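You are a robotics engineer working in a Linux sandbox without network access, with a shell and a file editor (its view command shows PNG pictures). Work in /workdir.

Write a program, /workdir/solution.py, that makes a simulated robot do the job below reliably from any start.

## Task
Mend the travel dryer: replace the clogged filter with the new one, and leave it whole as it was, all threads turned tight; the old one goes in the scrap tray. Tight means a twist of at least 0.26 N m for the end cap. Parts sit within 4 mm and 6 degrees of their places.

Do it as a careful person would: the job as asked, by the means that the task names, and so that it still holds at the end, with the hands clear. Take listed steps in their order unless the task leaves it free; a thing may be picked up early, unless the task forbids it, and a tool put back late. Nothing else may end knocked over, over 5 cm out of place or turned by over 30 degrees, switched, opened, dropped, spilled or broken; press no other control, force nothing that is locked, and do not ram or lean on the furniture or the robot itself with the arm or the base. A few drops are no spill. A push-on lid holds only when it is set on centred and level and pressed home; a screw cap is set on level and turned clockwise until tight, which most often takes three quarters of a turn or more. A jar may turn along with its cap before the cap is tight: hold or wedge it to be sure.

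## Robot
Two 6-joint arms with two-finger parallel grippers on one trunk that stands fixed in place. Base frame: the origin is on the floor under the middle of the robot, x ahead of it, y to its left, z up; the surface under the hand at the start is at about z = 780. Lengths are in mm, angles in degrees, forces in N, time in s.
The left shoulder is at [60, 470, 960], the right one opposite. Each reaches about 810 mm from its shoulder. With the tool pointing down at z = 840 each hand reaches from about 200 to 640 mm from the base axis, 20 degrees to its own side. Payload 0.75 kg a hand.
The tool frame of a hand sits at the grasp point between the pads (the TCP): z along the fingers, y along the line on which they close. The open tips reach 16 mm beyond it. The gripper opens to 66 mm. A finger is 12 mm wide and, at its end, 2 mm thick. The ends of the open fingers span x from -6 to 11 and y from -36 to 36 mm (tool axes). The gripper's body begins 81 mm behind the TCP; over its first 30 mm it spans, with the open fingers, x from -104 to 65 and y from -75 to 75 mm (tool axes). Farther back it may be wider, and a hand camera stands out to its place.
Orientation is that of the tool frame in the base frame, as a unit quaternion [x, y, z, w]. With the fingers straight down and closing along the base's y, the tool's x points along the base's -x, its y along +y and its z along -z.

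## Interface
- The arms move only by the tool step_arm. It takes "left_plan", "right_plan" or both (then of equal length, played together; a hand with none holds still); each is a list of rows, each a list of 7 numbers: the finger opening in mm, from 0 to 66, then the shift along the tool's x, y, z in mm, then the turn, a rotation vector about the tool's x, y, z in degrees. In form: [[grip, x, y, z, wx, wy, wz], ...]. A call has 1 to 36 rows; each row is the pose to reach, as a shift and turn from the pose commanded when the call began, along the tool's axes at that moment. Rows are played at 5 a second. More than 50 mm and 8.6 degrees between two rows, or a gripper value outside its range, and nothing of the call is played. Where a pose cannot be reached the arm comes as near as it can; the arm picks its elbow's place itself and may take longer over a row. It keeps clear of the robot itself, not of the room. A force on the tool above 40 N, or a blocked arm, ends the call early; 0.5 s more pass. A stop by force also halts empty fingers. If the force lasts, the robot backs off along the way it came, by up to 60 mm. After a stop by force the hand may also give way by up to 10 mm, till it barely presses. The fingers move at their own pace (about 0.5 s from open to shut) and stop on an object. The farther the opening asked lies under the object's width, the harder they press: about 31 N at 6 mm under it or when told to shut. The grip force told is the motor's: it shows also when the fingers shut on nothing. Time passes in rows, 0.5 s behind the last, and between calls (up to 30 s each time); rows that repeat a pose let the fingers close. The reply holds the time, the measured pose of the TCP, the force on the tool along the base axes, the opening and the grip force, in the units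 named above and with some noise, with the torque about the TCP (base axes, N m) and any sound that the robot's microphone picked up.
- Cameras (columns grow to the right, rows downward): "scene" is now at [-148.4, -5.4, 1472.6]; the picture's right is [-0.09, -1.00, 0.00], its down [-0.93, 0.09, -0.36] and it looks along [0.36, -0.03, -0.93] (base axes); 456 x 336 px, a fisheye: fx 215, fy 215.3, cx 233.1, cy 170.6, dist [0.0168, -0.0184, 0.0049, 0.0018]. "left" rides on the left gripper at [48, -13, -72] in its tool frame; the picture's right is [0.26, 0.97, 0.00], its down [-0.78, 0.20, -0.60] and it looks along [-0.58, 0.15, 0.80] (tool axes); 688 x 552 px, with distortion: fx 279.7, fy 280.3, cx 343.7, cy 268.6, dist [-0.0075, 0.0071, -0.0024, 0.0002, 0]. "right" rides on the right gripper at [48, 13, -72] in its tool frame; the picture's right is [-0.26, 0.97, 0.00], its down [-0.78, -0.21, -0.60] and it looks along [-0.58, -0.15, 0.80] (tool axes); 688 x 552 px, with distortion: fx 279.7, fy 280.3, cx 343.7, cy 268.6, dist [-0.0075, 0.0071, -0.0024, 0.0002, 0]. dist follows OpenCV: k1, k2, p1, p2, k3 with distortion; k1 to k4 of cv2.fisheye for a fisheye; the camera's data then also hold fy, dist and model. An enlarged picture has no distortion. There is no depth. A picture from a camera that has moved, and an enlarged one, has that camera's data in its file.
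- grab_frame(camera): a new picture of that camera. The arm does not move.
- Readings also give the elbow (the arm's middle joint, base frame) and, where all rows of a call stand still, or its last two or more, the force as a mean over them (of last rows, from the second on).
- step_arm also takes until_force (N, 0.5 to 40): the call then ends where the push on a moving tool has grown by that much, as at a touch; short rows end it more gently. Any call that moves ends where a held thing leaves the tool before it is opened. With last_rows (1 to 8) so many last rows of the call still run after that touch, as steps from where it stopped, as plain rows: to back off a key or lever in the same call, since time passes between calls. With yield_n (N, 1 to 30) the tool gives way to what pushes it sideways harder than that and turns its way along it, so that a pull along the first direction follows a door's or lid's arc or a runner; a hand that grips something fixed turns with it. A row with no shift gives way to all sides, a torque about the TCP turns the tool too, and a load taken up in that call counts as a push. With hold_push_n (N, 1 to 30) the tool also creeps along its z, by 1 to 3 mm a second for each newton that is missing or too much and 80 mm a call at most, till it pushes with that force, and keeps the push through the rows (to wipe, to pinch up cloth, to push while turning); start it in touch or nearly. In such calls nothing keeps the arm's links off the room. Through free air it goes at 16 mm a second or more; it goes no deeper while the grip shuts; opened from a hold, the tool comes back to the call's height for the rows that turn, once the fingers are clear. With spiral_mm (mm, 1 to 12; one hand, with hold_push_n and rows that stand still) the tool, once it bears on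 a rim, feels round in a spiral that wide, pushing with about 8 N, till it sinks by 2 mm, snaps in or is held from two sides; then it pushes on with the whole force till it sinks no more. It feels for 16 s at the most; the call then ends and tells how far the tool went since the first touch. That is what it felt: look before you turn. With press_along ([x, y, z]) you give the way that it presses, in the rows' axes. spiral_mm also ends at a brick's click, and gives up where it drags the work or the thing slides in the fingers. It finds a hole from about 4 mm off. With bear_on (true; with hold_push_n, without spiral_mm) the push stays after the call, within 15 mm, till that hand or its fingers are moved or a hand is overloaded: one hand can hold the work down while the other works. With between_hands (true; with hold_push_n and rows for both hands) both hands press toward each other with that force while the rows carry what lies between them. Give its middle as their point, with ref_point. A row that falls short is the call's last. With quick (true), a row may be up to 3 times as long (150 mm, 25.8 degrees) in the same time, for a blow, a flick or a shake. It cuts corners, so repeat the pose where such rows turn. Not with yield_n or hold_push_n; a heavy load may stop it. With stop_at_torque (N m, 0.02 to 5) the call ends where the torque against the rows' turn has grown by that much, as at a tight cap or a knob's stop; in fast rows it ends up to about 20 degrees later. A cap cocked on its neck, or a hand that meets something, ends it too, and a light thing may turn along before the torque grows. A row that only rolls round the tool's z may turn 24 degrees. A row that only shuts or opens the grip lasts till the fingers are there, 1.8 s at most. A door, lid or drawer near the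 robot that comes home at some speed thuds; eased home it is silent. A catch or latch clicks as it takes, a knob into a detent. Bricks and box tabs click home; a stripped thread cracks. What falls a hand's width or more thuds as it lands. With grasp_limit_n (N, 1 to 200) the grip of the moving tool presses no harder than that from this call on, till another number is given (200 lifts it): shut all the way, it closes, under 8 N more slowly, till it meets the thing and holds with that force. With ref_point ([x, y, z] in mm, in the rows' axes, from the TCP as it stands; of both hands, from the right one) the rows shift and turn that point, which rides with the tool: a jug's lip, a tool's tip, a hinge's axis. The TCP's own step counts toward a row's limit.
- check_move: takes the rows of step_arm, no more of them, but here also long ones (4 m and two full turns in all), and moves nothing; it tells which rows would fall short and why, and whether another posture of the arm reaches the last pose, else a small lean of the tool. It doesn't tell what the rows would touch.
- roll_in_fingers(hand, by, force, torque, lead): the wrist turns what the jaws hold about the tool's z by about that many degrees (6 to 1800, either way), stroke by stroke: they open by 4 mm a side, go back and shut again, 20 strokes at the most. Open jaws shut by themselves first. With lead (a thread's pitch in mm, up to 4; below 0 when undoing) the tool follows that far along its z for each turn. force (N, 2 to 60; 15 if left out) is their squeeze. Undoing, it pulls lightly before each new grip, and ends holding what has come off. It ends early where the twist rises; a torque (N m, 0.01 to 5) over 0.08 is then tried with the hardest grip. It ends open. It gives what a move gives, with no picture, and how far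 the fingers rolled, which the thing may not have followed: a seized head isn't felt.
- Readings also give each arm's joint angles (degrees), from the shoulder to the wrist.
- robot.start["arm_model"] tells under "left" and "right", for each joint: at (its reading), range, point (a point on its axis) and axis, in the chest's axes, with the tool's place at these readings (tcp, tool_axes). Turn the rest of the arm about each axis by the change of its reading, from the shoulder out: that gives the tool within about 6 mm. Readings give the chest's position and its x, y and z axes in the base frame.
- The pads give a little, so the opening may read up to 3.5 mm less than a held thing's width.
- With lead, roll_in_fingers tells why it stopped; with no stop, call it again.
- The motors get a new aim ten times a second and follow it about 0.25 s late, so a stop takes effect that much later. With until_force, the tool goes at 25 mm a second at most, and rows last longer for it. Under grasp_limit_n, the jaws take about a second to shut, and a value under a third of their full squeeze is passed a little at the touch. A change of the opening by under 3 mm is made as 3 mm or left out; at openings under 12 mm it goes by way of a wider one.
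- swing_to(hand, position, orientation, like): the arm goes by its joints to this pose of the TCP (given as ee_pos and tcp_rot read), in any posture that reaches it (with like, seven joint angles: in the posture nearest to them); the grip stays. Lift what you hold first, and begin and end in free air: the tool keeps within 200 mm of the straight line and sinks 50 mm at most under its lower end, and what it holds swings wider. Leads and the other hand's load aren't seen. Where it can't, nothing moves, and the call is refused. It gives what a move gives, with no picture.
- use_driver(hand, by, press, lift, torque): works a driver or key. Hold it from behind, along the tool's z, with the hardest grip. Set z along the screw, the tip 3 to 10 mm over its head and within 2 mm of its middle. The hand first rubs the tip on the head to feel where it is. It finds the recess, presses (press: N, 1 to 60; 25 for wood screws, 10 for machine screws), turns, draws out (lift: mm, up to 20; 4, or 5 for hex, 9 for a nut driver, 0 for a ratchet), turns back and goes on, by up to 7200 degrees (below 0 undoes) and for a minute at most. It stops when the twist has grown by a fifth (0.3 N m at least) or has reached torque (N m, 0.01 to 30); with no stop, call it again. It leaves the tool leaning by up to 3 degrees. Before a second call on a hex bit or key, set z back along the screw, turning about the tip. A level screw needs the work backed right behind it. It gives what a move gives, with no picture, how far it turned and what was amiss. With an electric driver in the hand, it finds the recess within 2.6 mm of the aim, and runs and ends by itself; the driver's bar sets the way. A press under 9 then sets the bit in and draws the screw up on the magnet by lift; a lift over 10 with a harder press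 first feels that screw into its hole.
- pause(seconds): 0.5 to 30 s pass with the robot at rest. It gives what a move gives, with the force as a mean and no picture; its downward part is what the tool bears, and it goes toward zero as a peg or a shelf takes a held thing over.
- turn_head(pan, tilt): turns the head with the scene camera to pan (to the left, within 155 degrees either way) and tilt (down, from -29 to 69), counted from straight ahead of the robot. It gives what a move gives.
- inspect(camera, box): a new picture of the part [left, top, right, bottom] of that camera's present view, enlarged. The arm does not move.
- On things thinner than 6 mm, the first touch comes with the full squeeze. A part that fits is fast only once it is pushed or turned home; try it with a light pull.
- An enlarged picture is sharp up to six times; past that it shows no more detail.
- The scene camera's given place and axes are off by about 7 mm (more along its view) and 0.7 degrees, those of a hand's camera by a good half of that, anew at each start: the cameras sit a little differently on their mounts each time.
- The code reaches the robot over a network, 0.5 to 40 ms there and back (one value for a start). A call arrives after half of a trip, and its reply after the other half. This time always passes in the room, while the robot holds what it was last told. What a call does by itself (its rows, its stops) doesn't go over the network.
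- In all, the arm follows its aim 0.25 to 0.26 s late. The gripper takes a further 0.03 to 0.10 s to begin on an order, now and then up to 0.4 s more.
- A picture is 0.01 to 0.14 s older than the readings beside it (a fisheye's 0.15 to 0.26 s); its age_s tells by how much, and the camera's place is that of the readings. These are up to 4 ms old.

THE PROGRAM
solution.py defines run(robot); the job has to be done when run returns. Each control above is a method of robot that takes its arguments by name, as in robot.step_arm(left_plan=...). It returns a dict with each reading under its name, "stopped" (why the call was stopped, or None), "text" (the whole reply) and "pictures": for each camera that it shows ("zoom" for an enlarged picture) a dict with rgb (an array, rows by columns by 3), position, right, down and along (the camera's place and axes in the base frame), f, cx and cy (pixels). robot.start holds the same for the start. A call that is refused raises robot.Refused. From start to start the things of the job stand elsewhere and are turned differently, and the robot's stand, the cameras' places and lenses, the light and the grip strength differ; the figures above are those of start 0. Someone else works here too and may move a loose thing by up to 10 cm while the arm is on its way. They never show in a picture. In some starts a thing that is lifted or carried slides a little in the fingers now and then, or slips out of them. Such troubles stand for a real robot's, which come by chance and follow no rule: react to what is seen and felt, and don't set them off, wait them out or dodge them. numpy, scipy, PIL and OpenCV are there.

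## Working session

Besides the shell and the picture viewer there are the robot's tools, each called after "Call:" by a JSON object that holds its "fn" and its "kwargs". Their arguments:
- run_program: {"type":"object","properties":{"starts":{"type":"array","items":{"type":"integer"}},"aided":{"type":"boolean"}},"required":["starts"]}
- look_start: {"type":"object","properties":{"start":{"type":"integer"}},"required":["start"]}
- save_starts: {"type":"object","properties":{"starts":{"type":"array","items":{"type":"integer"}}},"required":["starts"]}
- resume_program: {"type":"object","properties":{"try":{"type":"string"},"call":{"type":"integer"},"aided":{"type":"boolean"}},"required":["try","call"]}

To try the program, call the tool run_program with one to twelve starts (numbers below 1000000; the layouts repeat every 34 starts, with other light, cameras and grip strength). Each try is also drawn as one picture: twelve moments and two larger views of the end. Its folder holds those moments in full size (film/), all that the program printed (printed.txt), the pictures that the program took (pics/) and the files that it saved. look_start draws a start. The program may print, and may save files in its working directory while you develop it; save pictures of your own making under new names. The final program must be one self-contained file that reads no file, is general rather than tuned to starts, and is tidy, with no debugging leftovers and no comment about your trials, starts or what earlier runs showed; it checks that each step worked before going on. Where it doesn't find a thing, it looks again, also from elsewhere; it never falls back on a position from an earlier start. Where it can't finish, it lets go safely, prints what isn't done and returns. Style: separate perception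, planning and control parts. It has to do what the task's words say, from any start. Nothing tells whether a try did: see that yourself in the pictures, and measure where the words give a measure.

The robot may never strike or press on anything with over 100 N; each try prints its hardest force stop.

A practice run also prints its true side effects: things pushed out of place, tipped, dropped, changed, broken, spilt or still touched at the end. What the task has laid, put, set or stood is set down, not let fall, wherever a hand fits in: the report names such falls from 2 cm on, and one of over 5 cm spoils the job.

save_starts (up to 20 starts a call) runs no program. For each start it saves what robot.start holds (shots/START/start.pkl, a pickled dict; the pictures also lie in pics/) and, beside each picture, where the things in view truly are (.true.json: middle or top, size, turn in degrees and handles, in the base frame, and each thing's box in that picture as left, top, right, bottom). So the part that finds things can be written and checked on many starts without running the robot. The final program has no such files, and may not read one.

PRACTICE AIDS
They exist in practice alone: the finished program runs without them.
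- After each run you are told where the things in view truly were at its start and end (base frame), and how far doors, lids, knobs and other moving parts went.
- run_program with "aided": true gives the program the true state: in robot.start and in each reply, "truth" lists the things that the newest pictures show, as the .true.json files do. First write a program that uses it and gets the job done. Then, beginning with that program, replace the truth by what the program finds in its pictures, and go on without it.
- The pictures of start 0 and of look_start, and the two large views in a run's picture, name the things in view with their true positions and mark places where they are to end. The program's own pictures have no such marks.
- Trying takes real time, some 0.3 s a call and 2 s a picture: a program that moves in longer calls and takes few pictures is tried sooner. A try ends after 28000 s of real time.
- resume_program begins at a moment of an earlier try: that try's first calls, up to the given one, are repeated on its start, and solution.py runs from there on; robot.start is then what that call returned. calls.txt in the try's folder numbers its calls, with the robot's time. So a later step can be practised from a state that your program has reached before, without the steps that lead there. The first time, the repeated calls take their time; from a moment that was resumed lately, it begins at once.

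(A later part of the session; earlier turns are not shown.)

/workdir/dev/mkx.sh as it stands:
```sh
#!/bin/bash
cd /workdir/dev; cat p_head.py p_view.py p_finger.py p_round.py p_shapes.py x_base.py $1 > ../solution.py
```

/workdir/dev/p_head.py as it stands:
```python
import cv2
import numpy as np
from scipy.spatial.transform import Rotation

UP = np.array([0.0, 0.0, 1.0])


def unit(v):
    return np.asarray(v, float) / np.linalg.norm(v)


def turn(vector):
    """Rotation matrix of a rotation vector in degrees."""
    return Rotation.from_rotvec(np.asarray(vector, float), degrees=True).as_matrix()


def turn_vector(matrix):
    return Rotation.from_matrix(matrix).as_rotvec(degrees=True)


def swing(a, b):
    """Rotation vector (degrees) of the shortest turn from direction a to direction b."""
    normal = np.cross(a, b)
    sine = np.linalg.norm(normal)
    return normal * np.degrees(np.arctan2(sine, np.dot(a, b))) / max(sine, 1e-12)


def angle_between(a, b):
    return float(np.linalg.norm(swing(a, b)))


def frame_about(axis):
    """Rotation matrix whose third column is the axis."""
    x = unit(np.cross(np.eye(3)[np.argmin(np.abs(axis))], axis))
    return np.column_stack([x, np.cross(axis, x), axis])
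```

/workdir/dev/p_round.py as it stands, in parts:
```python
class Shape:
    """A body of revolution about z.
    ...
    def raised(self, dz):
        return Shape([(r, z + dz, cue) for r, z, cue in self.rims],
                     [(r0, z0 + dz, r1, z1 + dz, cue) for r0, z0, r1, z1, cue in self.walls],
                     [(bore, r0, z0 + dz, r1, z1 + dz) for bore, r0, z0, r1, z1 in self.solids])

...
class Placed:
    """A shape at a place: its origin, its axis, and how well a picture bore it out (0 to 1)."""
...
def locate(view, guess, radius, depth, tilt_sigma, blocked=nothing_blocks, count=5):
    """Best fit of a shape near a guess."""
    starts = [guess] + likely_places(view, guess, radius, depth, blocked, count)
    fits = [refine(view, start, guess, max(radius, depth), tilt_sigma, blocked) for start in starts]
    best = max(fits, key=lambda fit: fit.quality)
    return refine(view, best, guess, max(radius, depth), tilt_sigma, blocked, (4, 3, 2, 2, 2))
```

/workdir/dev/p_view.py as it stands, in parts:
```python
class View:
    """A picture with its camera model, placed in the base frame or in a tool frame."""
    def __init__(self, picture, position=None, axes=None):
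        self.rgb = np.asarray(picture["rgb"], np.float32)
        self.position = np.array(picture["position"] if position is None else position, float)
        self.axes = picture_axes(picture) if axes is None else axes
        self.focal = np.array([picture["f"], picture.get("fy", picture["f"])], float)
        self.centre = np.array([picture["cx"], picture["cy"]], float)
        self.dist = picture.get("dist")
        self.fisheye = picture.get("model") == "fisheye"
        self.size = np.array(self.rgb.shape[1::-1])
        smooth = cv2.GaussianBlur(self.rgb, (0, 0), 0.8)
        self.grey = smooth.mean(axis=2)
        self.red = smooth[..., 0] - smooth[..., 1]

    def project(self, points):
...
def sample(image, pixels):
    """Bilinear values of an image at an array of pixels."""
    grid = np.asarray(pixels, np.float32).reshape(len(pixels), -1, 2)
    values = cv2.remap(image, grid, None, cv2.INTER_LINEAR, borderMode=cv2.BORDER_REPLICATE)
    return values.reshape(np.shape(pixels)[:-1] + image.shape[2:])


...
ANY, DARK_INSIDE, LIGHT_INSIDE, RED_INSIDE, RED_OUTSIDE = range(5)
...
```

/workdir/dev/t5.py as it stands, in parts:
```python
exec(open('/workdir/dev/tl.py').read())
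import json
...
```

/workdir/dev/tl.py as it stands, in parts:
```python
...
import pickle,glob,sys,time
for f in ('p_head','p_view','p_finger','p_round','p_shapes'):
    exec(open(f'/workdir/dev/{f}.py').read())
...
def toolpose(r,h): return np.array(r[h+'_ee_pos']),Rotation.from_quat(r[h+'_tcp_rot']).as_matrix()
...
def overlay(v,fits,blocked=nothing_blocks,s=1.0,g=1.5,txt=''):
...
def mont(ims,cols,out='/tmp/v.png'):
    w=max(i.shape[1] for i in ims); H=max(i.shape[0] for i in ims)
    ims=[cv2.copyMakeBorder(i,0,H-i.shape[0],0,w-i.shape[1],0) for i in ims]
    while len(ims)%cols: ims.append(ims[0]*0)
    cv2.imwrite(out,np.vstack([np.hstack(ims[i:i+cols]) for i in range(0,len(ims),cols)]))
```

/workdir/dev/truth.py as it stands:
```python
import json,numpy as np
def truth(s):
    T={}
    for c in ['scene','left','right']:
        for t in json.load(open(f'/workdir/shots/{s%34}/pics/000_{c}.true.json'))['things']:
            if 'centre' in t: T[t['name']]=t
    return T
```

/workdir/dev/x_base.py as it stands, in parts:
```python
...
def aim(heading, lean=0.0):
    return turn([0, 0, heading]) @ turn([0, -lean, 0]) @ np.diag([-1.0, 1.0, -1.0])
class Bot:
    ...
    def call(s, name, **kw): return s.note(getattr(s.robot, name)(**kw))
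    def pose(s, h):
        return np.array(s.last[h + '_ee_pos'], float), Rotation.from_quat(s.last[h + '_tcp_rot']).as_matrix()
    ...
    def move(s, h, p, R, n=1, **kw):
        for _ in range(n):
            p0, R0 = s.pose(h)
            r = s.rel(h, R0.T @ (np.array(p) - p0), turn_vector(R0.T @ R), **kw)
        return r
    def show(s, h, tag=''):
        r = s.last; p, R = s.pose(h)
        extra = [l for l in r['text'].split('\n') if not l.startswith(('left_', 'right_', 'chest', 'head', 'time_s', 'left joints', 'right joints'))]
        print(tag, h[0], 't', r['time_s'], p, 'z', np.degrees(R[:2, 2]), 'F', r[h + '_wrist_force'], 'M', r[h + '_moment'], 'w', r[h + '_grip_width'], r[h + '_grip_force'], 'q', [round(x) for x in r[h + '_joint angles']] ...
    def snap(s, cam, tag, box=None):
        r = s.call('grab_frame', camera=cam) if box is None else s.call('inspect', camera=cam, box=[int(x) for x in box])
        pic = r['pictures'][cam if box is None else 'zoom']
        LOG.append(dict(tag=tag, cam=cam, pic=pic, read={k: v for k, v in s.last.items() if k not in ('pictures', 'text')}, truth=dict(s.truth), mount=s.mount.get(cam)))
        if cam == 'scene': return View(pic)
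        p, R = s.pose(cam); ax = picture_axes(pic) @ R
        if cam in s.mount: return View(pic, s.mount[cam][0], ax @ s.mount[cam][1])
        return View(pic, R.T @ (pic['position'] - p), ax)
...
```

View /tmp/v.png

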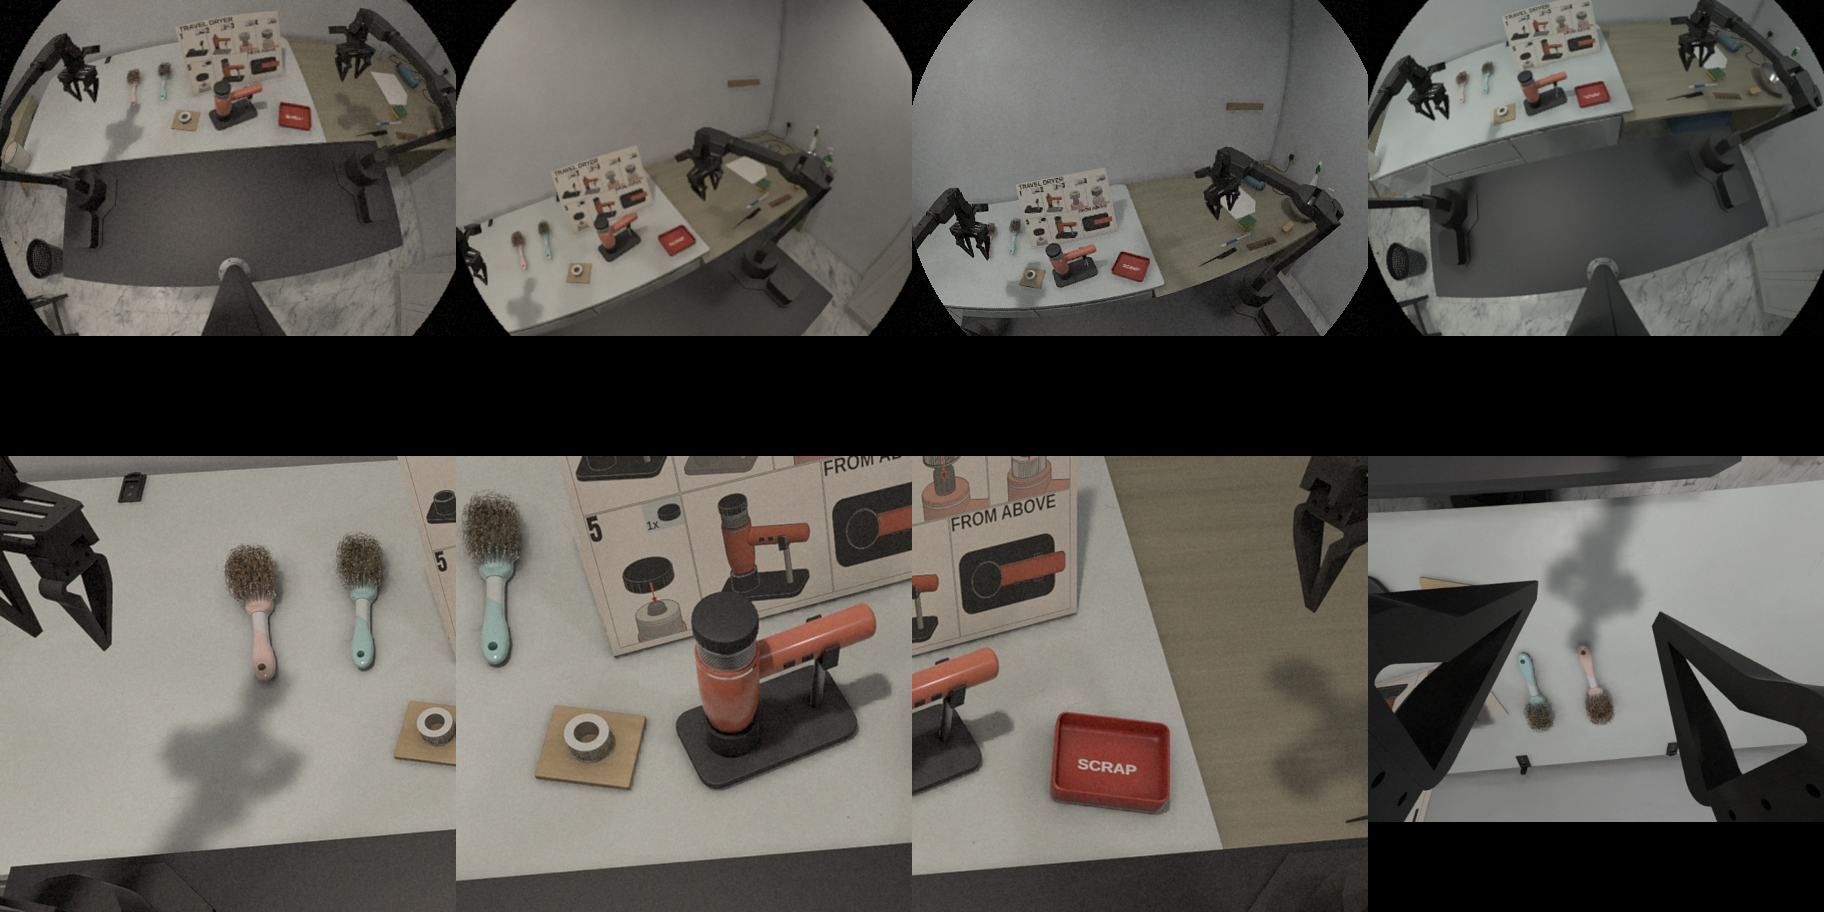

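```bash
cd /workdir
cat > dev/p_shapes.py <<'E'


# The dryer's shapes count z from the top of its body, the loose parts' from their undersides.
BODY = Shape(rims=[(28.4, -0.5, RED_INSIDE), (28.9, -4.1, RED_INSIDE), (29.1, -6.5, RED_OUTSIDE),
                   (22.3, -92.3, RED_INSIDE)],
             walls=[(28.8, -50, 28.8, -8, RED_INSIDE), (28.1, -65, 29.0, -53, RED_INSIDE),
                    (26.0, -80, 28.3, -65, RED_INSIDE)],
             solids=[(0, 28.3, -50, 28.3, -0.6), (0, 27.8, -65, 28.4, -50), (0, 25.7, -80, 27.8, -65),
                     (0, 22.2, -92.3, 25.7, -80)])
SPIGOT = Shape(rims=[(12.3, 0, RED_OUTSIDE)], walls=[(12.6, 1, 12.6, 20, RED_OUTSIDE)], solids=[(0, 12.1, 0, 12.1, 21)])
THREAD = Shape(rims=[(8.95, 31.5, ANY), (10.4, 29.4, ANY)], solids=[(0, 9.9, 21, 9.9, 29.4), (0, 9.9, 29.4, 8.85, 31.5)])
FILTER_SHAPE = Shape(rims=[(22.85, 21.3, ANY), (13.1, 21.3, ANY), (22.95, 0, ANY), (13.05, 0, ANY)],
                     walls=[(23.05, 1, 23.05, 21, ANY)], solids=[(13.2, 22.75, 0, 22.75, 21.3)])
COVER_SHAPE = Shape(rims=[(25.55, 24.1, ANY), (12.0, 24.1, ANY), (12.0, 22.1, ANY), (26.4, 0, ANY)],
                    walls=[(26.45, 1, 26.45, 21, ANY)], solids=[(12.1, 25.45, 22.1, 25.45, 24.1), (24, 26.2, 0, 26.2, 22.1)])
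CAP_SHAPE = Shape(rims=[(27.4, 13.9, ANY), (28.6, 1.3, DARK_INSIDE)], walls=[(28.65, 1.5, 28.65, 12, DARK_INSIDE)],
                  solids=[(0, 28.4, 1.3, 28.4, 12), (0, 28.4, 12, 27.3, 13.9)])

TABLE = 780.0
BODY_TOP = TABLE + 140
THREAD_TOP = 31.5
HANDLE_HEIGHT = TABLE + 105
TRAY_FLOOR = TABLE + 4
TRAY_SIZE = np.array([130.0, 110.0])


@dataclass(frozen=True)
class Part:
    name: str
    shape: Shape
    width: float        # between the pads
    height: float
    seat: float         # of its underside over the body's top, when fitted
    tone: tuple         # least and greatest brightness of its top, the table's being 1
    squeeze: float


CAP = Part("end cap", CAP_SHAPE, 55.7, 14.0, 24.0, (0.0, 0.55), 25)
COVER = Part("mesh cover", COVER_SHAPE, 52.2, 24.1, 0.0, (0.4, 1.5), 15)
OLD_FILTER = Part("clogged filter", FILTER_SHAPE, 44.5, 21.3, 0.0, (0.0, 0.62), 15)
NEW_FILTER = Part("new filter", FILTER_SHAPE, 44.5, 21.3, 0.0, (0.62, 2.0), 15)


def dryer_shape(fitted):
    """The dryer with these parts on it, innermost first."""
    shape = BODY + SPIGOT + THREAD
    for part in fitted:
        shape += part.shape.raised(part.seat)
    return shape
E
cat > dev/p_scene.py <<'E'


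class TopView:
    """Pictures resampled onto level planes, in colours relative to the table top's."""

    STEP = 2.0

    def __init__(self, views, low, high):
        self.views = views
        self.xy = np.stack(np.meshgrid(*(np.arange(a, b, self.STEP) for a, b in zip(low, high)), indexing="ij"), -1)
        self.white = np.ones(3)
        colours = self.colours(TABLE).reshape(-1, 3)
        colours = colours[(colours.min(axis=1) > 0.7 * colours.max(axis=1))]
        self.white = np.median(colours[colours[:, 1] >= np.percentile(colours[:, 1], 50)], axis=0)

    def colours(self, z):
        points = np.dstack([self.xy, np.full(self.xy.shape[:2], z)])
        total, weight = 0.0, 1e-6
        for view in self.views:
            pixels = view.project(points)
            share = np.clip(np.minimum(pixels, view.size - 1 - pixels).min(axis=-1, keepdims=True), 0, 20)
            total, weight = total + share * sample(view.smooth, pixels), weight + share
        return (total / weight / self.white).astype(np.float32)

    def redness(self, z):
        red, green, _ = np.moveaxis(self.colours(z), -1, 0)
        return (red - green) / (red + green + 0.08)

    def disc(self, radius):
        span = np.arange(-int(radius / self.STEP), int(radius / self.STEP) + 1) * self.STEP
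        return (np.hypot(span[:, None], span) <= radius).astype(np.uint8)

    def mean_within(self, image, radius):
        disc = self.disc(radius)
        return cv2.filter2D(image.astype(np.float32), -1, disc / disc.sum(), borderType=cv2.BORDER_CONSTANT)

    def value(self, image, xy):
        return sample(image.astype(np.float32), ((np.asarray(xy) - self.xy[0, 0]) / self.STEP)[..., ::-1])

    def peaks(self, score, count):
        cells = np.argwhere(score == cv2.dilate(score, self.disc(12)))
        return [self.xy[tuple(cell)] for cell in cells[np.argsort(-score[tuple(cells.T)])[:count]]]

    def best_view(self, point):
        return min(self.views, key=lambda view: np.abs(view.project(point) / view.size - 0.5).max())


def is_orange(redness):
    return (redness > 0.16) & (redness < 0.48)


def find_dryer(top, fitted):
    """The dryer's body as a placed shape, or None."""
    upright = np.prod([top.mean_within(is_orange(top.redness(BODY_TOP - depth)), 18) for depth in (55, 80, 100)], axis=0)
    fits = []
    for xy in top.peaks(cv2.GaussianBlur(upright, (0, 0), 2), 3):
        guess = Placed(dryer_shape(fitted), [*xy, BODY_TOP], UP)
        fits.append(onto_level(top.best_view(guess.origin), guess, 25))
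    best = max(fits, key=lambda fit: fit.quality)
    return best if best.quality > 0.3 else None


def onto_level(view, guess, radius):
    """Fit a far, upright thing, and take its distance from the known height at which it stands."""
    fit = locate(view, guess, radius, 8, 0.5, count=3)
    sight = fit.origin - view.position
    fit.origin = view.position + sight * (guess.origin[2] - view.position[2]) / sight[2]
    return fit


def find_handle(top, dryer):
    """Level direction in which the dryer's handle stands out."""
    angles = np.radians(np.arange(0, 360, 3))
    directions = np.column_stack([np.cos(angles), np.sin(angles)])
    along = dryer.origin[:2] + directions[:, None] * np.arange(50, 140, 4)[:, None]
    orange = top.value(top.mean_within(is_orange(top.redness(HANDLE_HEIGHT)), 14), along)
    return np.append(directions[orange.mean(axis=1).argmax()], 0.0)


def find_tray(top):
    """Middle of the red tray's floor, or None."""
    red = cv2.morphologyEx((top.redness(TABLE + 20) > 0.42).astype(np.uint8), cv2.MORPH_OPEN, top.disc(4))
    count, labels, stats, _ = cv2.connectedComponentsWithStats(cv2.morphologyEx(red, cv2.MORPH_CLOSE, top.disc(12)))
    for label in 1 + np.argsort(-stats[1:, cv2.CC_STAT_AREA])[:3]:
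        middle, size, _ = cv2.minAreaRect(top.xy[labels == label].astype(np.float32))
        if np.all(np.abs(np.sort(size)[::-1] - TRAY_SIZE) < 28):
            return np.array([*middle, TRAY_FLOOR])
    return None


def ring_score(top, part):
    """How well the edges round each place follow the circles of the part's top."""
    shade = np.log(top.colours(TABLE + part.height + 4) + 0.15)
    gx, gy = (cv2.Sobel(shade, cv2.CV_32F, *order) / 8 for order in ((0, 1), (1, 0)))
    strength = (gx * gx + gy * gy).sum(axis=2) + 0.03 ** 2
    fields = (gx * gx - gy * gy).sum(axis=2) / strength, 2 * (gx * gy).sum(axis=2) / strength
    x, y = np.meshgrid(*[np.arange(-17, 18) * top.STEP] * 2, indexing="ij")
    radii = [radius for radius, z, _ in part.shape.rims if z > part.height - 1]
    rings = sum(np.exp(-0.5 * ((np.hypot(x, y) - radius) / 1.3) ** 2) for radius in radii)
    angle = 2 * np.arctan2(y, x)
    return sum(cv2.filter2D(field, -1, rings * wave / rings.sum()) for field, wave in zip(fields, (np.cos(angle), np.sin(angle))))


def find_part(top, part):
    """The part, standing upright on or just over the table, or None."""
    tone = top.colours(TABLE + part.height + 4).mean(axis=2)
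    angles = np.linspace(0, 2 * np.pi, 16, endpoint=False)
    face = 18 * np.column_stack([np.cos(angles), np.sin(angles)])
    fits = [onto_level(top.best_view([*xy, TABLE]), Placed(part.shape, [*xy, TABLE + 4], UP), 6)
            for xy in top.peaks(ring_score(top, part), 6)
            if part.tone[0] <= np.median(top.value(tone, xy + face)) <= part.tone[1]]
    return max((fit for fit in fits if fit.quality > 0.35), key=lambda fit: fit.quality, default=None)


def free_room(top):
    """For each place, the distance to the nearest spot that isn't seen to be bare table."""
    colours = cv2.GaussianBlur(top.colours(TABLE), (0, 0), 0.8)
    grey = colours.mean(axis=2)
    shade = np.log(colours + 0.05)
    edge = np.hypot(cv2.Sobel(shade, cv2.CV_32F, 1, 0), cv2.Sobel(shade, cv2.CV_32F, 0, 1)).max(axis=2) / 8
    bare = (grey > 0.5) & (np.ptp(colours, axis=2) < 0.12 * grey) & (edge < 0.045)
    return cv2.distanceTransform(np.pad(bare, 1).astype(np.uint8), cv2.DIST_L2, 5)[1:-1, 1:-1] * top.STEP
E
sed -i 's/^import cv2$/from dataclasses import dataclass\n\nimport cv2/' dev/p_head.py
python3 - <<'E'
s=open('/workdir/dev/p_view.py').read()
s=s.replace("""        smooth = cv2.GaussianBlur(self.rgb, (0, 0), 0.8)
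        self.grey = smooth.mean(axis=2)
        self.red = smooth[..., 0] - smooth[..., 1]""","""        self.smooth = cv2.GaussianBlur(self.rgb, (0, 0), 0.8)
        self.grey = self.smooth.mean(axis=2)
        self.red = self.smooth[..., 0] - self.smooth[..., 1]""")
open('/workdir/dev/p_view.py','w').write(s)
s=open('/workdir/dev/tl.py').read().replace("'p_shapes')","'p_shapes','p_scene')");open('/workdir/dev/tl.py','w').write(s)
E
cat > dev/t6.py <<'E'
exec(open('/workdir/dev/tl.py').read())
ims=[]
for s in (0,1,2,4,5,6,7,8,9,10,11):
    L=pickle.load(open(f'runs/012_start{s}/log.pkl','rb'));T=L[-1]['truth'];t0=time.time()
    top=TopView([View(e['pic']) for e in L[3:]],(160,-500),(660,560))
    d=find_dryer(top,[OLD_FILTER,COVER,CAP]);tr=find_tray(top);n=find_part(top,NEW_FILTER);o=[find_part(top,p) for p in (CAP,COVER,OLD_FILTER)]
    e=lambda p,k:None if p is None else p[:2]-T[k]['centre'][:2]
    h=find_handle(top,d) if d else [1,0]
    r=top.redness(800);c=np.array(T['end cap']['centre'][:2])
    print(s,top.white.round(),'dryer',d and (round(d.quality,2),e(d.origin,'end cap')),'h %.0f'%(np.degrees(np.arctan2(h[1],h[0]))-T['end cap']['yaw']),'tray',e(tr,'scrap tray'),'new',n and (round(n.quality,2),e(n.origin,'new filter')),[x and (round(x.quality,2),x.origin) for x in o],'red',top.value(top.mean_within(r,10),[np.array(T['scrap tray']['centre'][:2])+[25,0]]),top.value(top.mean_within(top.redness(845),10),[c]),'%.1fs'%(time.time()-t0))
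    im=(np.clip(top.colours(780)*200,0,255)).astype(np.uint8)[...,::-1].copy();f=free_room(top);im[f>55]=im[f>55]*[.7,1,.7];im[f==0]//=np.uint8(2)
    ims.append(im[::-1,::-1].copy())
mont(ims[:9],3)
E
python3 dev/t6.py
```

```text
0 [145. 141. 130.] dryer (0.68, array([ 1.7 , -2.26])) h 5 tray [-0.78 -6.09] new (0.84, array([2.01, 0.83])) [(0.46, array([351.13, 136.59, 784.  ])), (0.57, array([504.84,  54.4 , 784.  ])), None] red [0.44] [0.27] 2.7s
1 [155. 164. 151.] dryer (0.7, array([ 7.12, 13.28])) h 4 tray [10.22 12.48] new (0.82, array([ 9.66, 15.93])) [(0.45, array([367.52, 200.41, 784.  ])), (0.51, array([367.56, 198.  , 784.  ])), None] red [0.43] [0.22] 2.5s
2 [131. 134. 127.] dryer (0.71, array([16.69, -4.95])) h 5 tray [ 19.11 -11.15] new (0.83, array([20.28, -3.44])) [(0.42, array([337.34, 221.55, 784.  ])), (0.49, array([337.21, 219.99, 784.  ])), (0.51, array([646.54,  94.78, 784.  ]))] red [0.44] [0.25] 2.6s
4 [154. 157. 150.] dryer (0.71, array([-6.97, -0.38])) h 4 tray [ 0.49 -6.46] new (0.86, array([-6.34,  0.7 ])) [(0.42, array([363.39, 137.24, 784.  ])), (0.59, array([610.  ,  45.71, 784.  ])), None] red [0.42] [0.31] 2.6s
5 [123. 125. 120.] dryer (0.69, array([ 13.69, -19.39])) h 5 tray [ 17.41 -18.55] new (0.79, array([ 17.92, -18.78])) [(0.5, array([403.18, 298.99, 784.  ])), (0.68, array([396.56, 300.2 , 784.  ])), (0.37, array([589.95, 167.11, 784.  ]))] red [0.32] [0.12] 2.3s
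6 [124. 130. 129.] dryer (0.68, array([18.36,  7.17])) h -1 tray [14.01  6.34] new (0.84, array([24.47, 13.11])) [(0.42, array([582.86, 211.37, 784.  ])), (0.48, array([475.33, 355.17, 784.  ])), (0.4, array([446.47, 337.4 , 784.  ]))] red [0.44] [0.28] 2.5s
7 [127. 132. 135.] dryer (0.72, array([-7.67,  4.99])) h 4 tray [-0.81 10.99] new (0.81, array([-1.35,  3.63])) [(0.49, array([646.  , 387.89, 784.  ])), (0.45, array([595.33, 167.13, 784.  ])), None] red [0.42] [0.28] 2.7s
8 [122. 124. 120.] dryer (0.66, array([-10.34,   1.01])) h 0 tray [-8.11  3.41] new (0.7, array([-6.32,  3.29])) [(0.46, array([341.49, 296.87, 784.  ])), (0.59, array([341.95, 294.63, 784.  ])), None] red [0.43] [0.29] 2.5s
9 [134. 142. 137.] dryer (0.68, array([ 3.3 , -5.79])) h 4 tray [ 6.95 -9.21] new (0.8, array([ 6.51, -3.76])) [(0.44, array([470.7 , 274.66, 784.  ])), (0.53, array([463.88, 276.54, 784.  ])), (0.35, array([494.74,  49.78, 784.  ]))] red [0.43] [0.24] 2.6s
10 [157. 159. 153.] dryer (0.7, array([  4.45, -11.22])) h 4 tray [  5.85 -11.07] new (0.82, array([ 11.85, -10.84])) [(0.38, array([537.07,  28.  , 784.  ])), (0.42, array([418.91, 177.86, 784.  ])), None] red [0.43] [0.24] 2.5s
11 [124. 115. 103.] dryer (0.69, array([18.42, -5.4 ])) h 4 tray [ 17. -11.] new (0.84, array([18.43, -2.97])) [(0.41, array([388.78, -32.99, 784.  ])), (0.55, array([545.45,  21.52, 784.  ])), (0.35, array([473.16, 359.13, 784.  ]))] red [0.46] [0.25] 2.7s
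```

View /tmp/v.png

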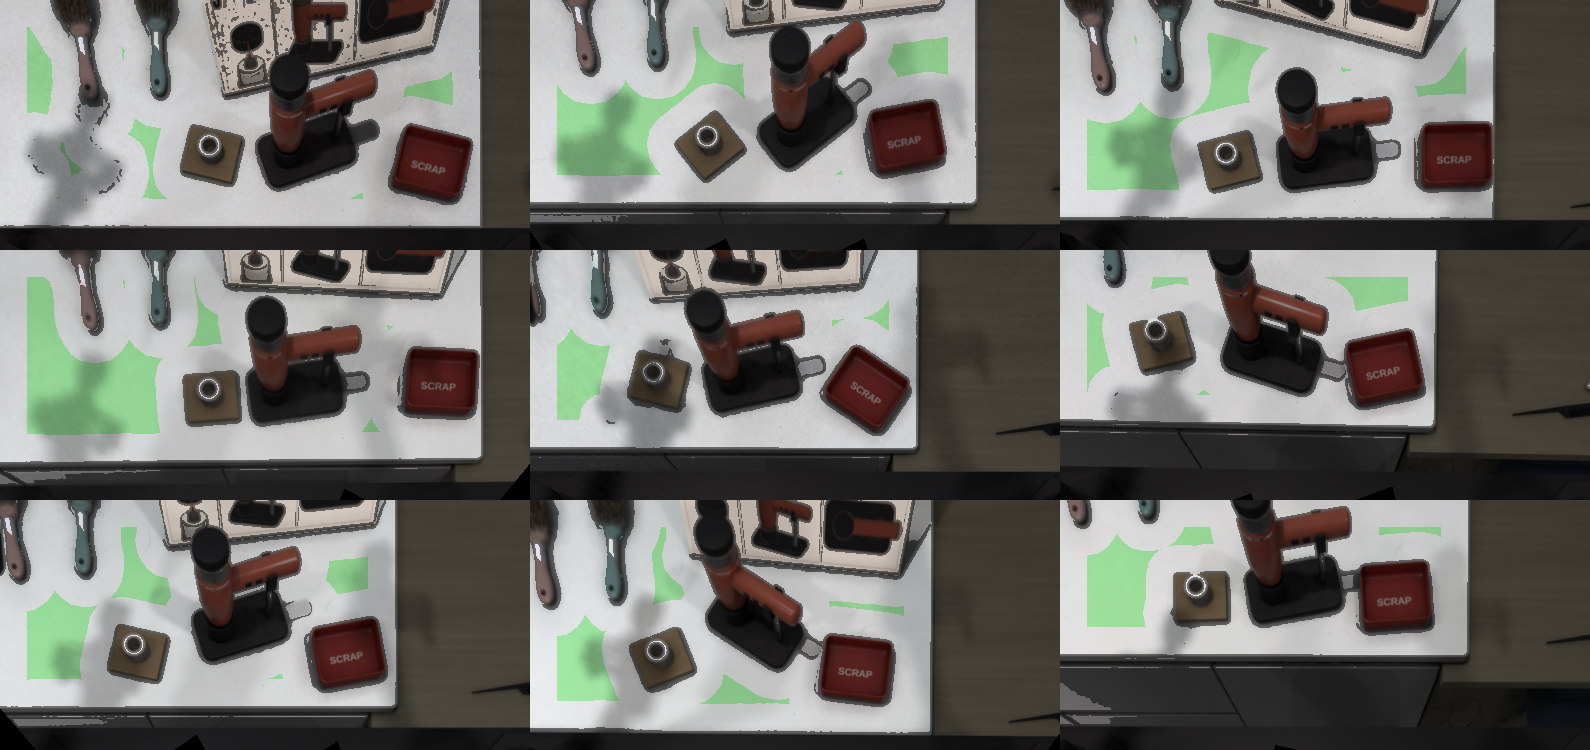

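```bash
cd /workdir; cat > dev/x7.py <<'E'
def go(b):
    b.move('right', [290, -400, 1060], aim(17, -10)); b.call('turn_head', pan=5, tilt=30)
    for hd, ln in ((-90, 0), (0, -30), (-90, 35)):
        P = np.array([330, 100, 1090.]); b.move('left', P, aim(hd, ln)); b.show('left')
        v = b.snap('scene', 'wide'); p, R = b.pose('left'); u = v.project(p - 90 * R[:, 2]); b.snap('scene', 'tile', [*(u - 65), *(u + 65)])
E
bash dev/mkx.sh x7.py
```

```text
(no output)
```

Call:
{"fn": "run_program", "kwargs": {"starts": [9], "aided": true}}

```text
start 9: the program ran to its end; ended at 12 s after 11 calls; force stops 0; side effects: none; picture: runs/013_start9/film.png
truly, at the start (base frame, mm): dryer stand middle [470.0, 97.0, 838.0], turned -79.0 degrees; cordless travel dryer middle [474.0, 77.0, 872.0], turned -79.0 degrees; new filter middle [457.0, 280.0, 799.0], turned -88.0 degrees; mesh cover middle [463.0, 136.0, 932.0], turned -79.0 degrees; end cap middle [463.0, 136.0, 952.0], turned -79.0 degrees; scrap tray top [450.0, -100.0, 784.0], turned -86.0 degrees; filter board middle [457.0, 280.0, 784.0], turned -88.0 degrees; scrap tray middle [450.0, -100.0, 793.0], turned -86.0 degrees
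truly, at the end (base frame, mm): dryer stand middle [470.0, 97.0, 838.0], turned -79.0 degrees; cordless travel dryer middle [474.0, 77.0, 872.0], turned -79.0 degrees; new filter middle [457.0, 280.0, 799.0], turned -88.0 degrees; mesh cover middle [463.0, 136.0, 932.0], turned -79.0 degrees; end cap middle [463.0, 136.0, 952.0], turned -79.0 degrees; scrap tray top [450.0, -100.0, 784.0], turned -86.0 degrees; tail comb middle [395.0, -520.0, 759.0], turned -82.0 degrees; filter board middle [457.0, 280.0, 784.0], turned -88.0 degrees; scrap tray middle [450.0, -100.0, 793.0], turned -86.0 degrees
 l t 7.6 [ 330.7  100.8 1091.2] z [-0.   0.3] F [-2.5, 3.1, -0.4] M [0.1, 0.05, 0.01] w 66.0 0.0 q [54, 22, 0, 53, 0, 105, -36] 
 l t 9.6 [ 329.1  100.4 1089.7] z [-13.2   5.9] F [-2.4, 4.0, -2.1] M [-0.02, -0.06, 0.03] w 66.0 0.1 q [51, 36, 0, 31, 8, 126, 6]  left hand out of reach, approached as far as the arm can: row 7 (row 7: joint 5 at its end (1 is at the shoulder); short by 2.0 mm and 7.0 degrees)
 l t 12.2 [ 330.9   99.1 1083.9] z [ -0.4 -31.9] F [3.8, -3.2, 1.3] M [0.08, 0.03, -0.04] w 66.0 0.0 q [44, 3, 0, 88, 26, 66, -52]
```

```bash
cd /workdir; cat > /tmp/a.py <<'E'
exec(open('dev/tl.py').read())
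import itertools
L=pickle.load(open(f'runs/013_start9/log.pkl','rb'));ims=[]
for e in L[1::2]:
    v=View(e['pic']);p,R=toolpose(e['read'],'left');im=overlay(v,[],s=1.3,g=2.0)
    pr=lambda q:tuple(np.round(v.project(p+R@np.array(q,float))*1.3).astype(int))
    C=list(itertools.product((-104,65),(-75,75),(-111,-81)))
    for a in C:
        for c in C:
            if sum(x!=y for x,y in zip(a,c))==1: cv2.line(im,pr(a),pr(c),(0,255,0),1)
    for q in ((0,0,0),(0,0,-200),(48,-13,-72),(4,33,16),(4,-33,16)): cv2.circle(im,pr(q),3,(0,0,255),-1)
    ims.append(im)
mont(ims,3)
E
python3 /tmp/a.py
```

```text
(no output)
```

View /tmp/v.png

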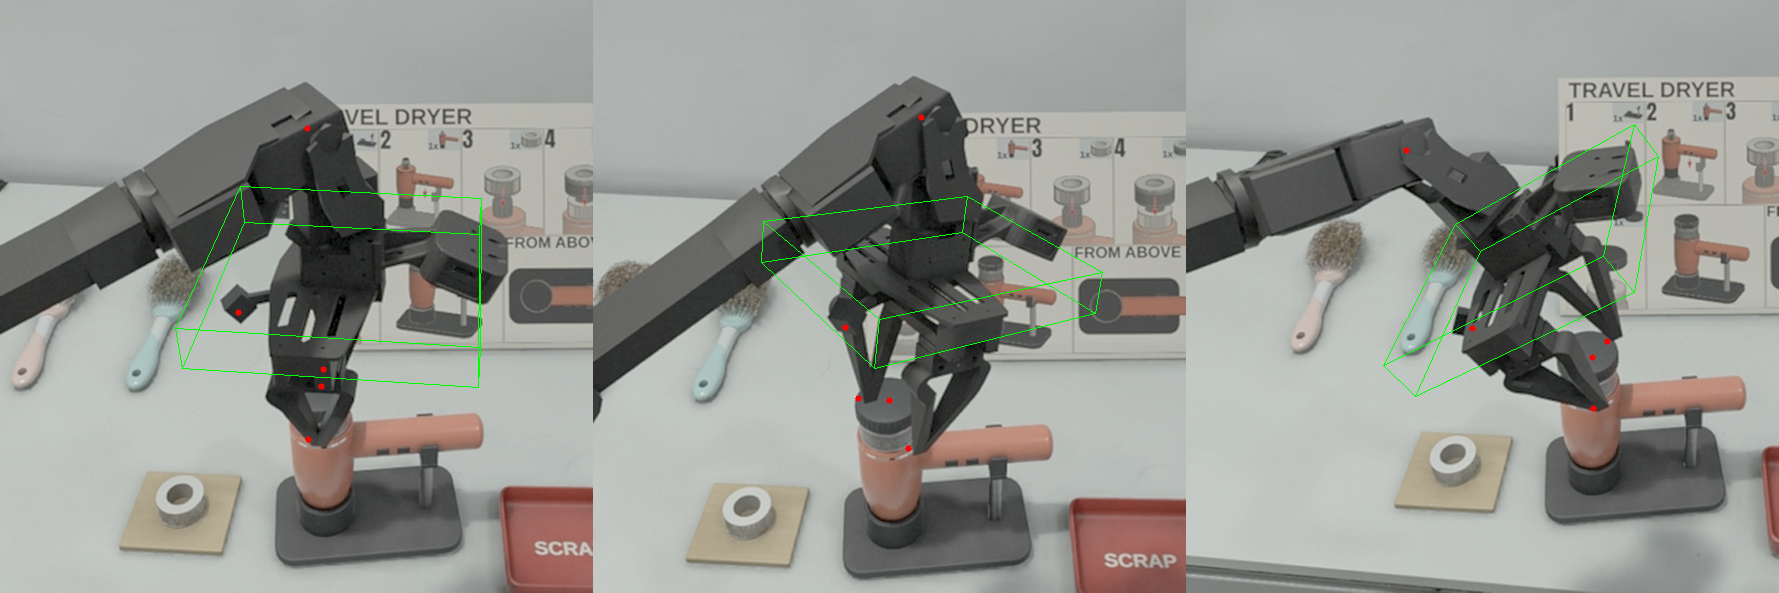

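```bash
cd /workdir
cat > dev/p_plan.py <<'E'


# ======================================================================================================================
# Planning
# ======================================================================================================================

SHOULDERS = {"left": np.array([60.0, 470.0, 960.0]), "right": np.array([60.0, -470.0, 960.0])}
HAND_LENGTH = 200.0                     # from the wrist to the TCP
ARM_SPAN = (250.0, 599.0)               # usable distances from the shoulder to the wrist
PINCH = np.array([0.0, 0.0, 9.0])       # tool point that goes on a gripped part's axis
TRAVEL_HEIGHT = TABLE + 235
HAND_BOXES = np.array([[[-14, -50, -25], [15, 50, 16]], [[-24, -65, -66], [21, 65, -25]],
                       [[-25, -77, -111], [25, 77, -66]], [[-110, -30, -135], [0, 30, -65]],
                       [[25, -28, -95], [65, 28, -58]], [[-35, -35, -235], [35, 35, -111]]], float)


def bearing(side, point):
    offset = np.asarray(point)[:2] - SHOULDERS[side][:2]
    return np.degrees(np.arctan2(offset[1], offset[0]))


@dataclass(frozen=True)
class Stance:
    """How a hand stands over a place: leaning outward, and swivelled from the line through its shoulder."""
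    side: str
    lean: float
    swivel: float = 0.0

    def axes(self, point, axis=UP):
        heading = bearing(self.side, point) + self.swivel
        return turn(swing(UP, axis)) @ turn(UP * heading) @ turn([0, -self.lean, 0]) @ np.diag([-1.0, 1.0, -1.0])

    def pose(self, point, axis=UP):
        """The tool pose that pinches at this point."""
        axes = self.axes(point, axis)
        return point - axes @ PINCH, axes


def in_reach(side, tcp, axes, spare=0.0):
    span = np.linalg.norm(tcp - HAND_LENGTH * axes[:, 2] - SHOULDERS[side])
    return ARM_SPAN[0] <= span <= ARM_SPAN[1] - spare


def leaned_into_reach(side, tcp, axes):
    """The pose, leaned outward as far as the arm needs to get there."""
    across = turn(UP * bearing(side, tcp)) @ [0, -1.0, 0]
    options = [turn(across * lean) @ axes for lean in range(0, 42, 3)]
    return tcp, next((option for option in options if in_reach(side, tcp, option, 6)), axes)


def dryer_obstacle(dryer, handle):
    """Balls (x, y, z, radius) that enclose the dryer and the stand's post."""
    foot = np.append(dryer.origin[:2], 0.0)
    return np.array([[*(foot + UP * z), 30] for z in np.arange(TABLE + 20, BODY_TOP + 20, 15)]
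                    + [[*(foot + UP * HANDLE_HEIGHT + handle * out), 18] for out in range(30, 145, 10)]
                    + [[*(foot + UP * z + handle * 105), 15] for z in np.arange(TABLE + 15, HANDLE_HEIGHT, 15)])


def clearance(tcp, axes, balls):
    """Least gap between the balls and the hand on its way straight down to this pose."""
    local = (balls[:, None, :3] - tcp - np.outer(range(0, 120, 20), UP)) @ axes
    outside = np.maximum(HAND_BOXES[:, 0] - local[:, :, None], local[:, :, None] - HAND_BOXES[:, 1])
    return (np.linalg.norm(np.maximum(outside, 0), axis=-1).min(axis=(1, 2)) - balls[:, 3]).min()


def rated_stance(side, lean, point, balls):
    """The best stance with this lean at a point on the dryer or near the table, and its merit; None if there is none."""
    if point[2] > BODY_TOP - 20:
        stance = Stance(side, lean)
        return (0.0, stance) if in_reach(side, *stance.pose(point + 40 * UP), 10) else None
    options = []
    for swivel in range(-120, 121, 15):
        stance = Stance(side, lean, swivel)
        pose = stance.pose(point)
        gap = clearance(*pose, balls) if in_reach(side, *pose, 4) else 0.0
        if gap > 12:
            options.append((min(gap - 40, 0) - 0.1 * abs(swivel), stance))
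    return max(options, key=lambda option: option[0], default=None)


def plan_carry(source, target, balls):
    """The stance in which to take a part at one point so that it can be set upright at another, or None."""
    options = []
    for side in SHOULDERS:
        for lean in range(0, 41, 5):
            take, put = (rated_stance(side, lean, point, balls) for point in (source, target))
            if take and put:
                options.append((take[0] + put[0] - 0.4 * abs(lean - 20), take[1]))
    return max(options, key=lambda option: option[0], default=(0, None))[1]


def plan_strokes(point, tilts):
    """The stance for turning the cap at this point, and how far the hand can swivel to either side of it."""
    for lean, sweep in ((0, 150), (10, 60), (15, 60), (20, 55), (25, 50), (30, 45), (35, 40), (40, 30)):
        for side in sorted(SHOULDERS, key=lambda side: np.linalg.norm(point - SHOULDERS[side])):
            poses = [Stance(side, lean, swivel).pose(point + 8 * UP) for swivel in (-sweep, sweep)]
            if all(in_reach(side, tcp, tilts[side].T @ axes) for tcp, axes in poses):
                return Stance(side, lean), sweep
    return None


def parking_spots(top, dryer, taken):
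    """Bare places on the table, best first: roomy, near the dryer and near the robot."""
    room, xy = free_room(top)[::5, ::5].ravel(), top.xy[::5, ::5].reshape(-1, 2)
    for place in taken:
        room = np.minimum(room, np.linalg.norm(xy - place[:2], axis=1) - 45)
    merit = np.minimum(room, 70) - 0.1 * np.abs(np.linalg.norm(xy - dryer.origin[:2], axis=1) - 220) - 0.15 * xy[:, 0]
    return [np.append(xy[i], TABLE) for i in np.argsort(-merit) if room[i] > 42]
E
cat > dev/t7.py <<'E'
exec(open('/workdir/dev/tl.py').read());exec(open('/workdir/dev/p_plan.py').read());exec(open('/workdir/dev/truth.py').read())
for s in range(34):
    T=truth(s)
    if s<12 and s!=3: T.update(pickle.load(open(f'runs/012_start{s}/log.pkl','rb'))[-1]['truth'])
    c=np.r_[T['end cap']['centre'][:2],920.];a=np.radians(T['end cap']['yaw']);d=Placed(BODY,c,UP);B=dryer_obstacle(d,np.array([np.cos(a),np.sin(a),0]))
    f=lambda st:st and '%s%d/%d'%(st.side[0],st.lean,st.swivel)
    n=np.r_[T['new filter']['centre'][:2],803.];sn=plan_carry(n,c+15*UP,B);ps=plan_strokes(c+34*UP,dict(left=np.eye(3),right=np.eye(3)))
    o=''
    if 'scrap tray' in T:
        t=np.r_[T['scrap tray']['centre'][:2],799.];so=plan_carry(c+15*UP,t,B);o='old None'
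        if so: r=rated_stance(so.side,so.lean,t,B)[1];o='old %s gap %d'%(f(r),clearance(*r.pose(t),B))
    print(s,'cap',f(ps[0]),ps[1],'new',f(sn),'gap %d'%clearance(*sn.pose(n),B),o,end=' | ' if s%2==0 else '\n')
E
python3 dev/t7.py
```

```text
0 cap r0/0 150 new l20/0 gap 47 old r20/-15 gap 74 | 1 cap l0/0 150 new l20/0 gap 54 old r20/0 gap 56
2 cap l0/0 150 new l20/0 gap 52 old r20/0 gap 63 | 3 cap r10/0 60 new l30/0 gap 76 old r20/0 gap 77
4 cap l0/0 150 new l20/15 gap 40 old r20/0 gap 103 | 5 cap l0/0 150 new l20/0 gap 53 old l20/30 gap 41
6 cap l0/0 150 new l20/0 gap 76 old l20/0 gap 18 | 7 cap l0/0 150 new l20/0 gap 72 old l25/0 gap 39
8 cap l0/0 150 new l20/0 gap 62 old l30/60 gap 41 | 9 cap l0/0 150 new l20/0 gap 54 old l40/30 gap 19
10 cap l10/0 60 new l20/0 gap 66 old r20/0 gap 43 | 11 cap r0/0 150 new l20/0 gap 49 old r15/0 gap 54
12 cap l0/0 150 new l20/-15 gap 44  | 13 cap l0/0 150 new l20/0 gap 58 old r20/0 gap 39
14 cap l0/0 150 new l20/15 gap 45 old r20/0 gap 81 | 15 cap l0/0 150 new l20/15 gap 49 old l20/30 gap 42
16 cap l0/0 150 new l20/15 gap 42 old r30/0 gap 83 | 17 cap l0/0 150 new l20/0 gap 80 old r20/0 gap 49
18 cap l0/0 150 new l20/0 gap 49 old l20/30 gap 38 | 19 cap l0/0 150 new l20/0 gap 54 old r25/0 gap 45
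20 cap r0/0 150 new l20/0 gap 43 old r20/0 gap 46 | 21 cap r0/0 150 new l20/0 gap 40 old r20/0 gap 55
22 cap r0/0 150 new l20/0 gap 74 old r20/0 gap 51 | 23 cap l0/0 150 new l20/0 gap 50 old r20/-15 gap 80
24 cap l0/0 150 new l20/0 gap 96 old r35/0 gap 72 | 25 cap r0/0 150 new l20/15 gap 51 old r15/0 gap 44
26 cap l0/0 150 new l20/0 gap 63 old r20/0 gap 44 | 27 cap l0/0 150 new l20/-15 gap 45 
28 cap l0/0 150 new l15/-15 gap 51 old r25/0 gap 38 | 29 cap l0/0 150 new l20/0 gap 56 
30 cap l0/0 150 new l20/0 gap 82 old l40/0 gap 54 | 31 cap l0/0 150 new l20/0 gap 67 old r40/0 gap 93
32 cap l0/0 150 new l20/0 gap 58 old l20/0 gap 40 | 33 cap l0/0 150 new l10/0 gap 59 old l20/0 gap 59
```

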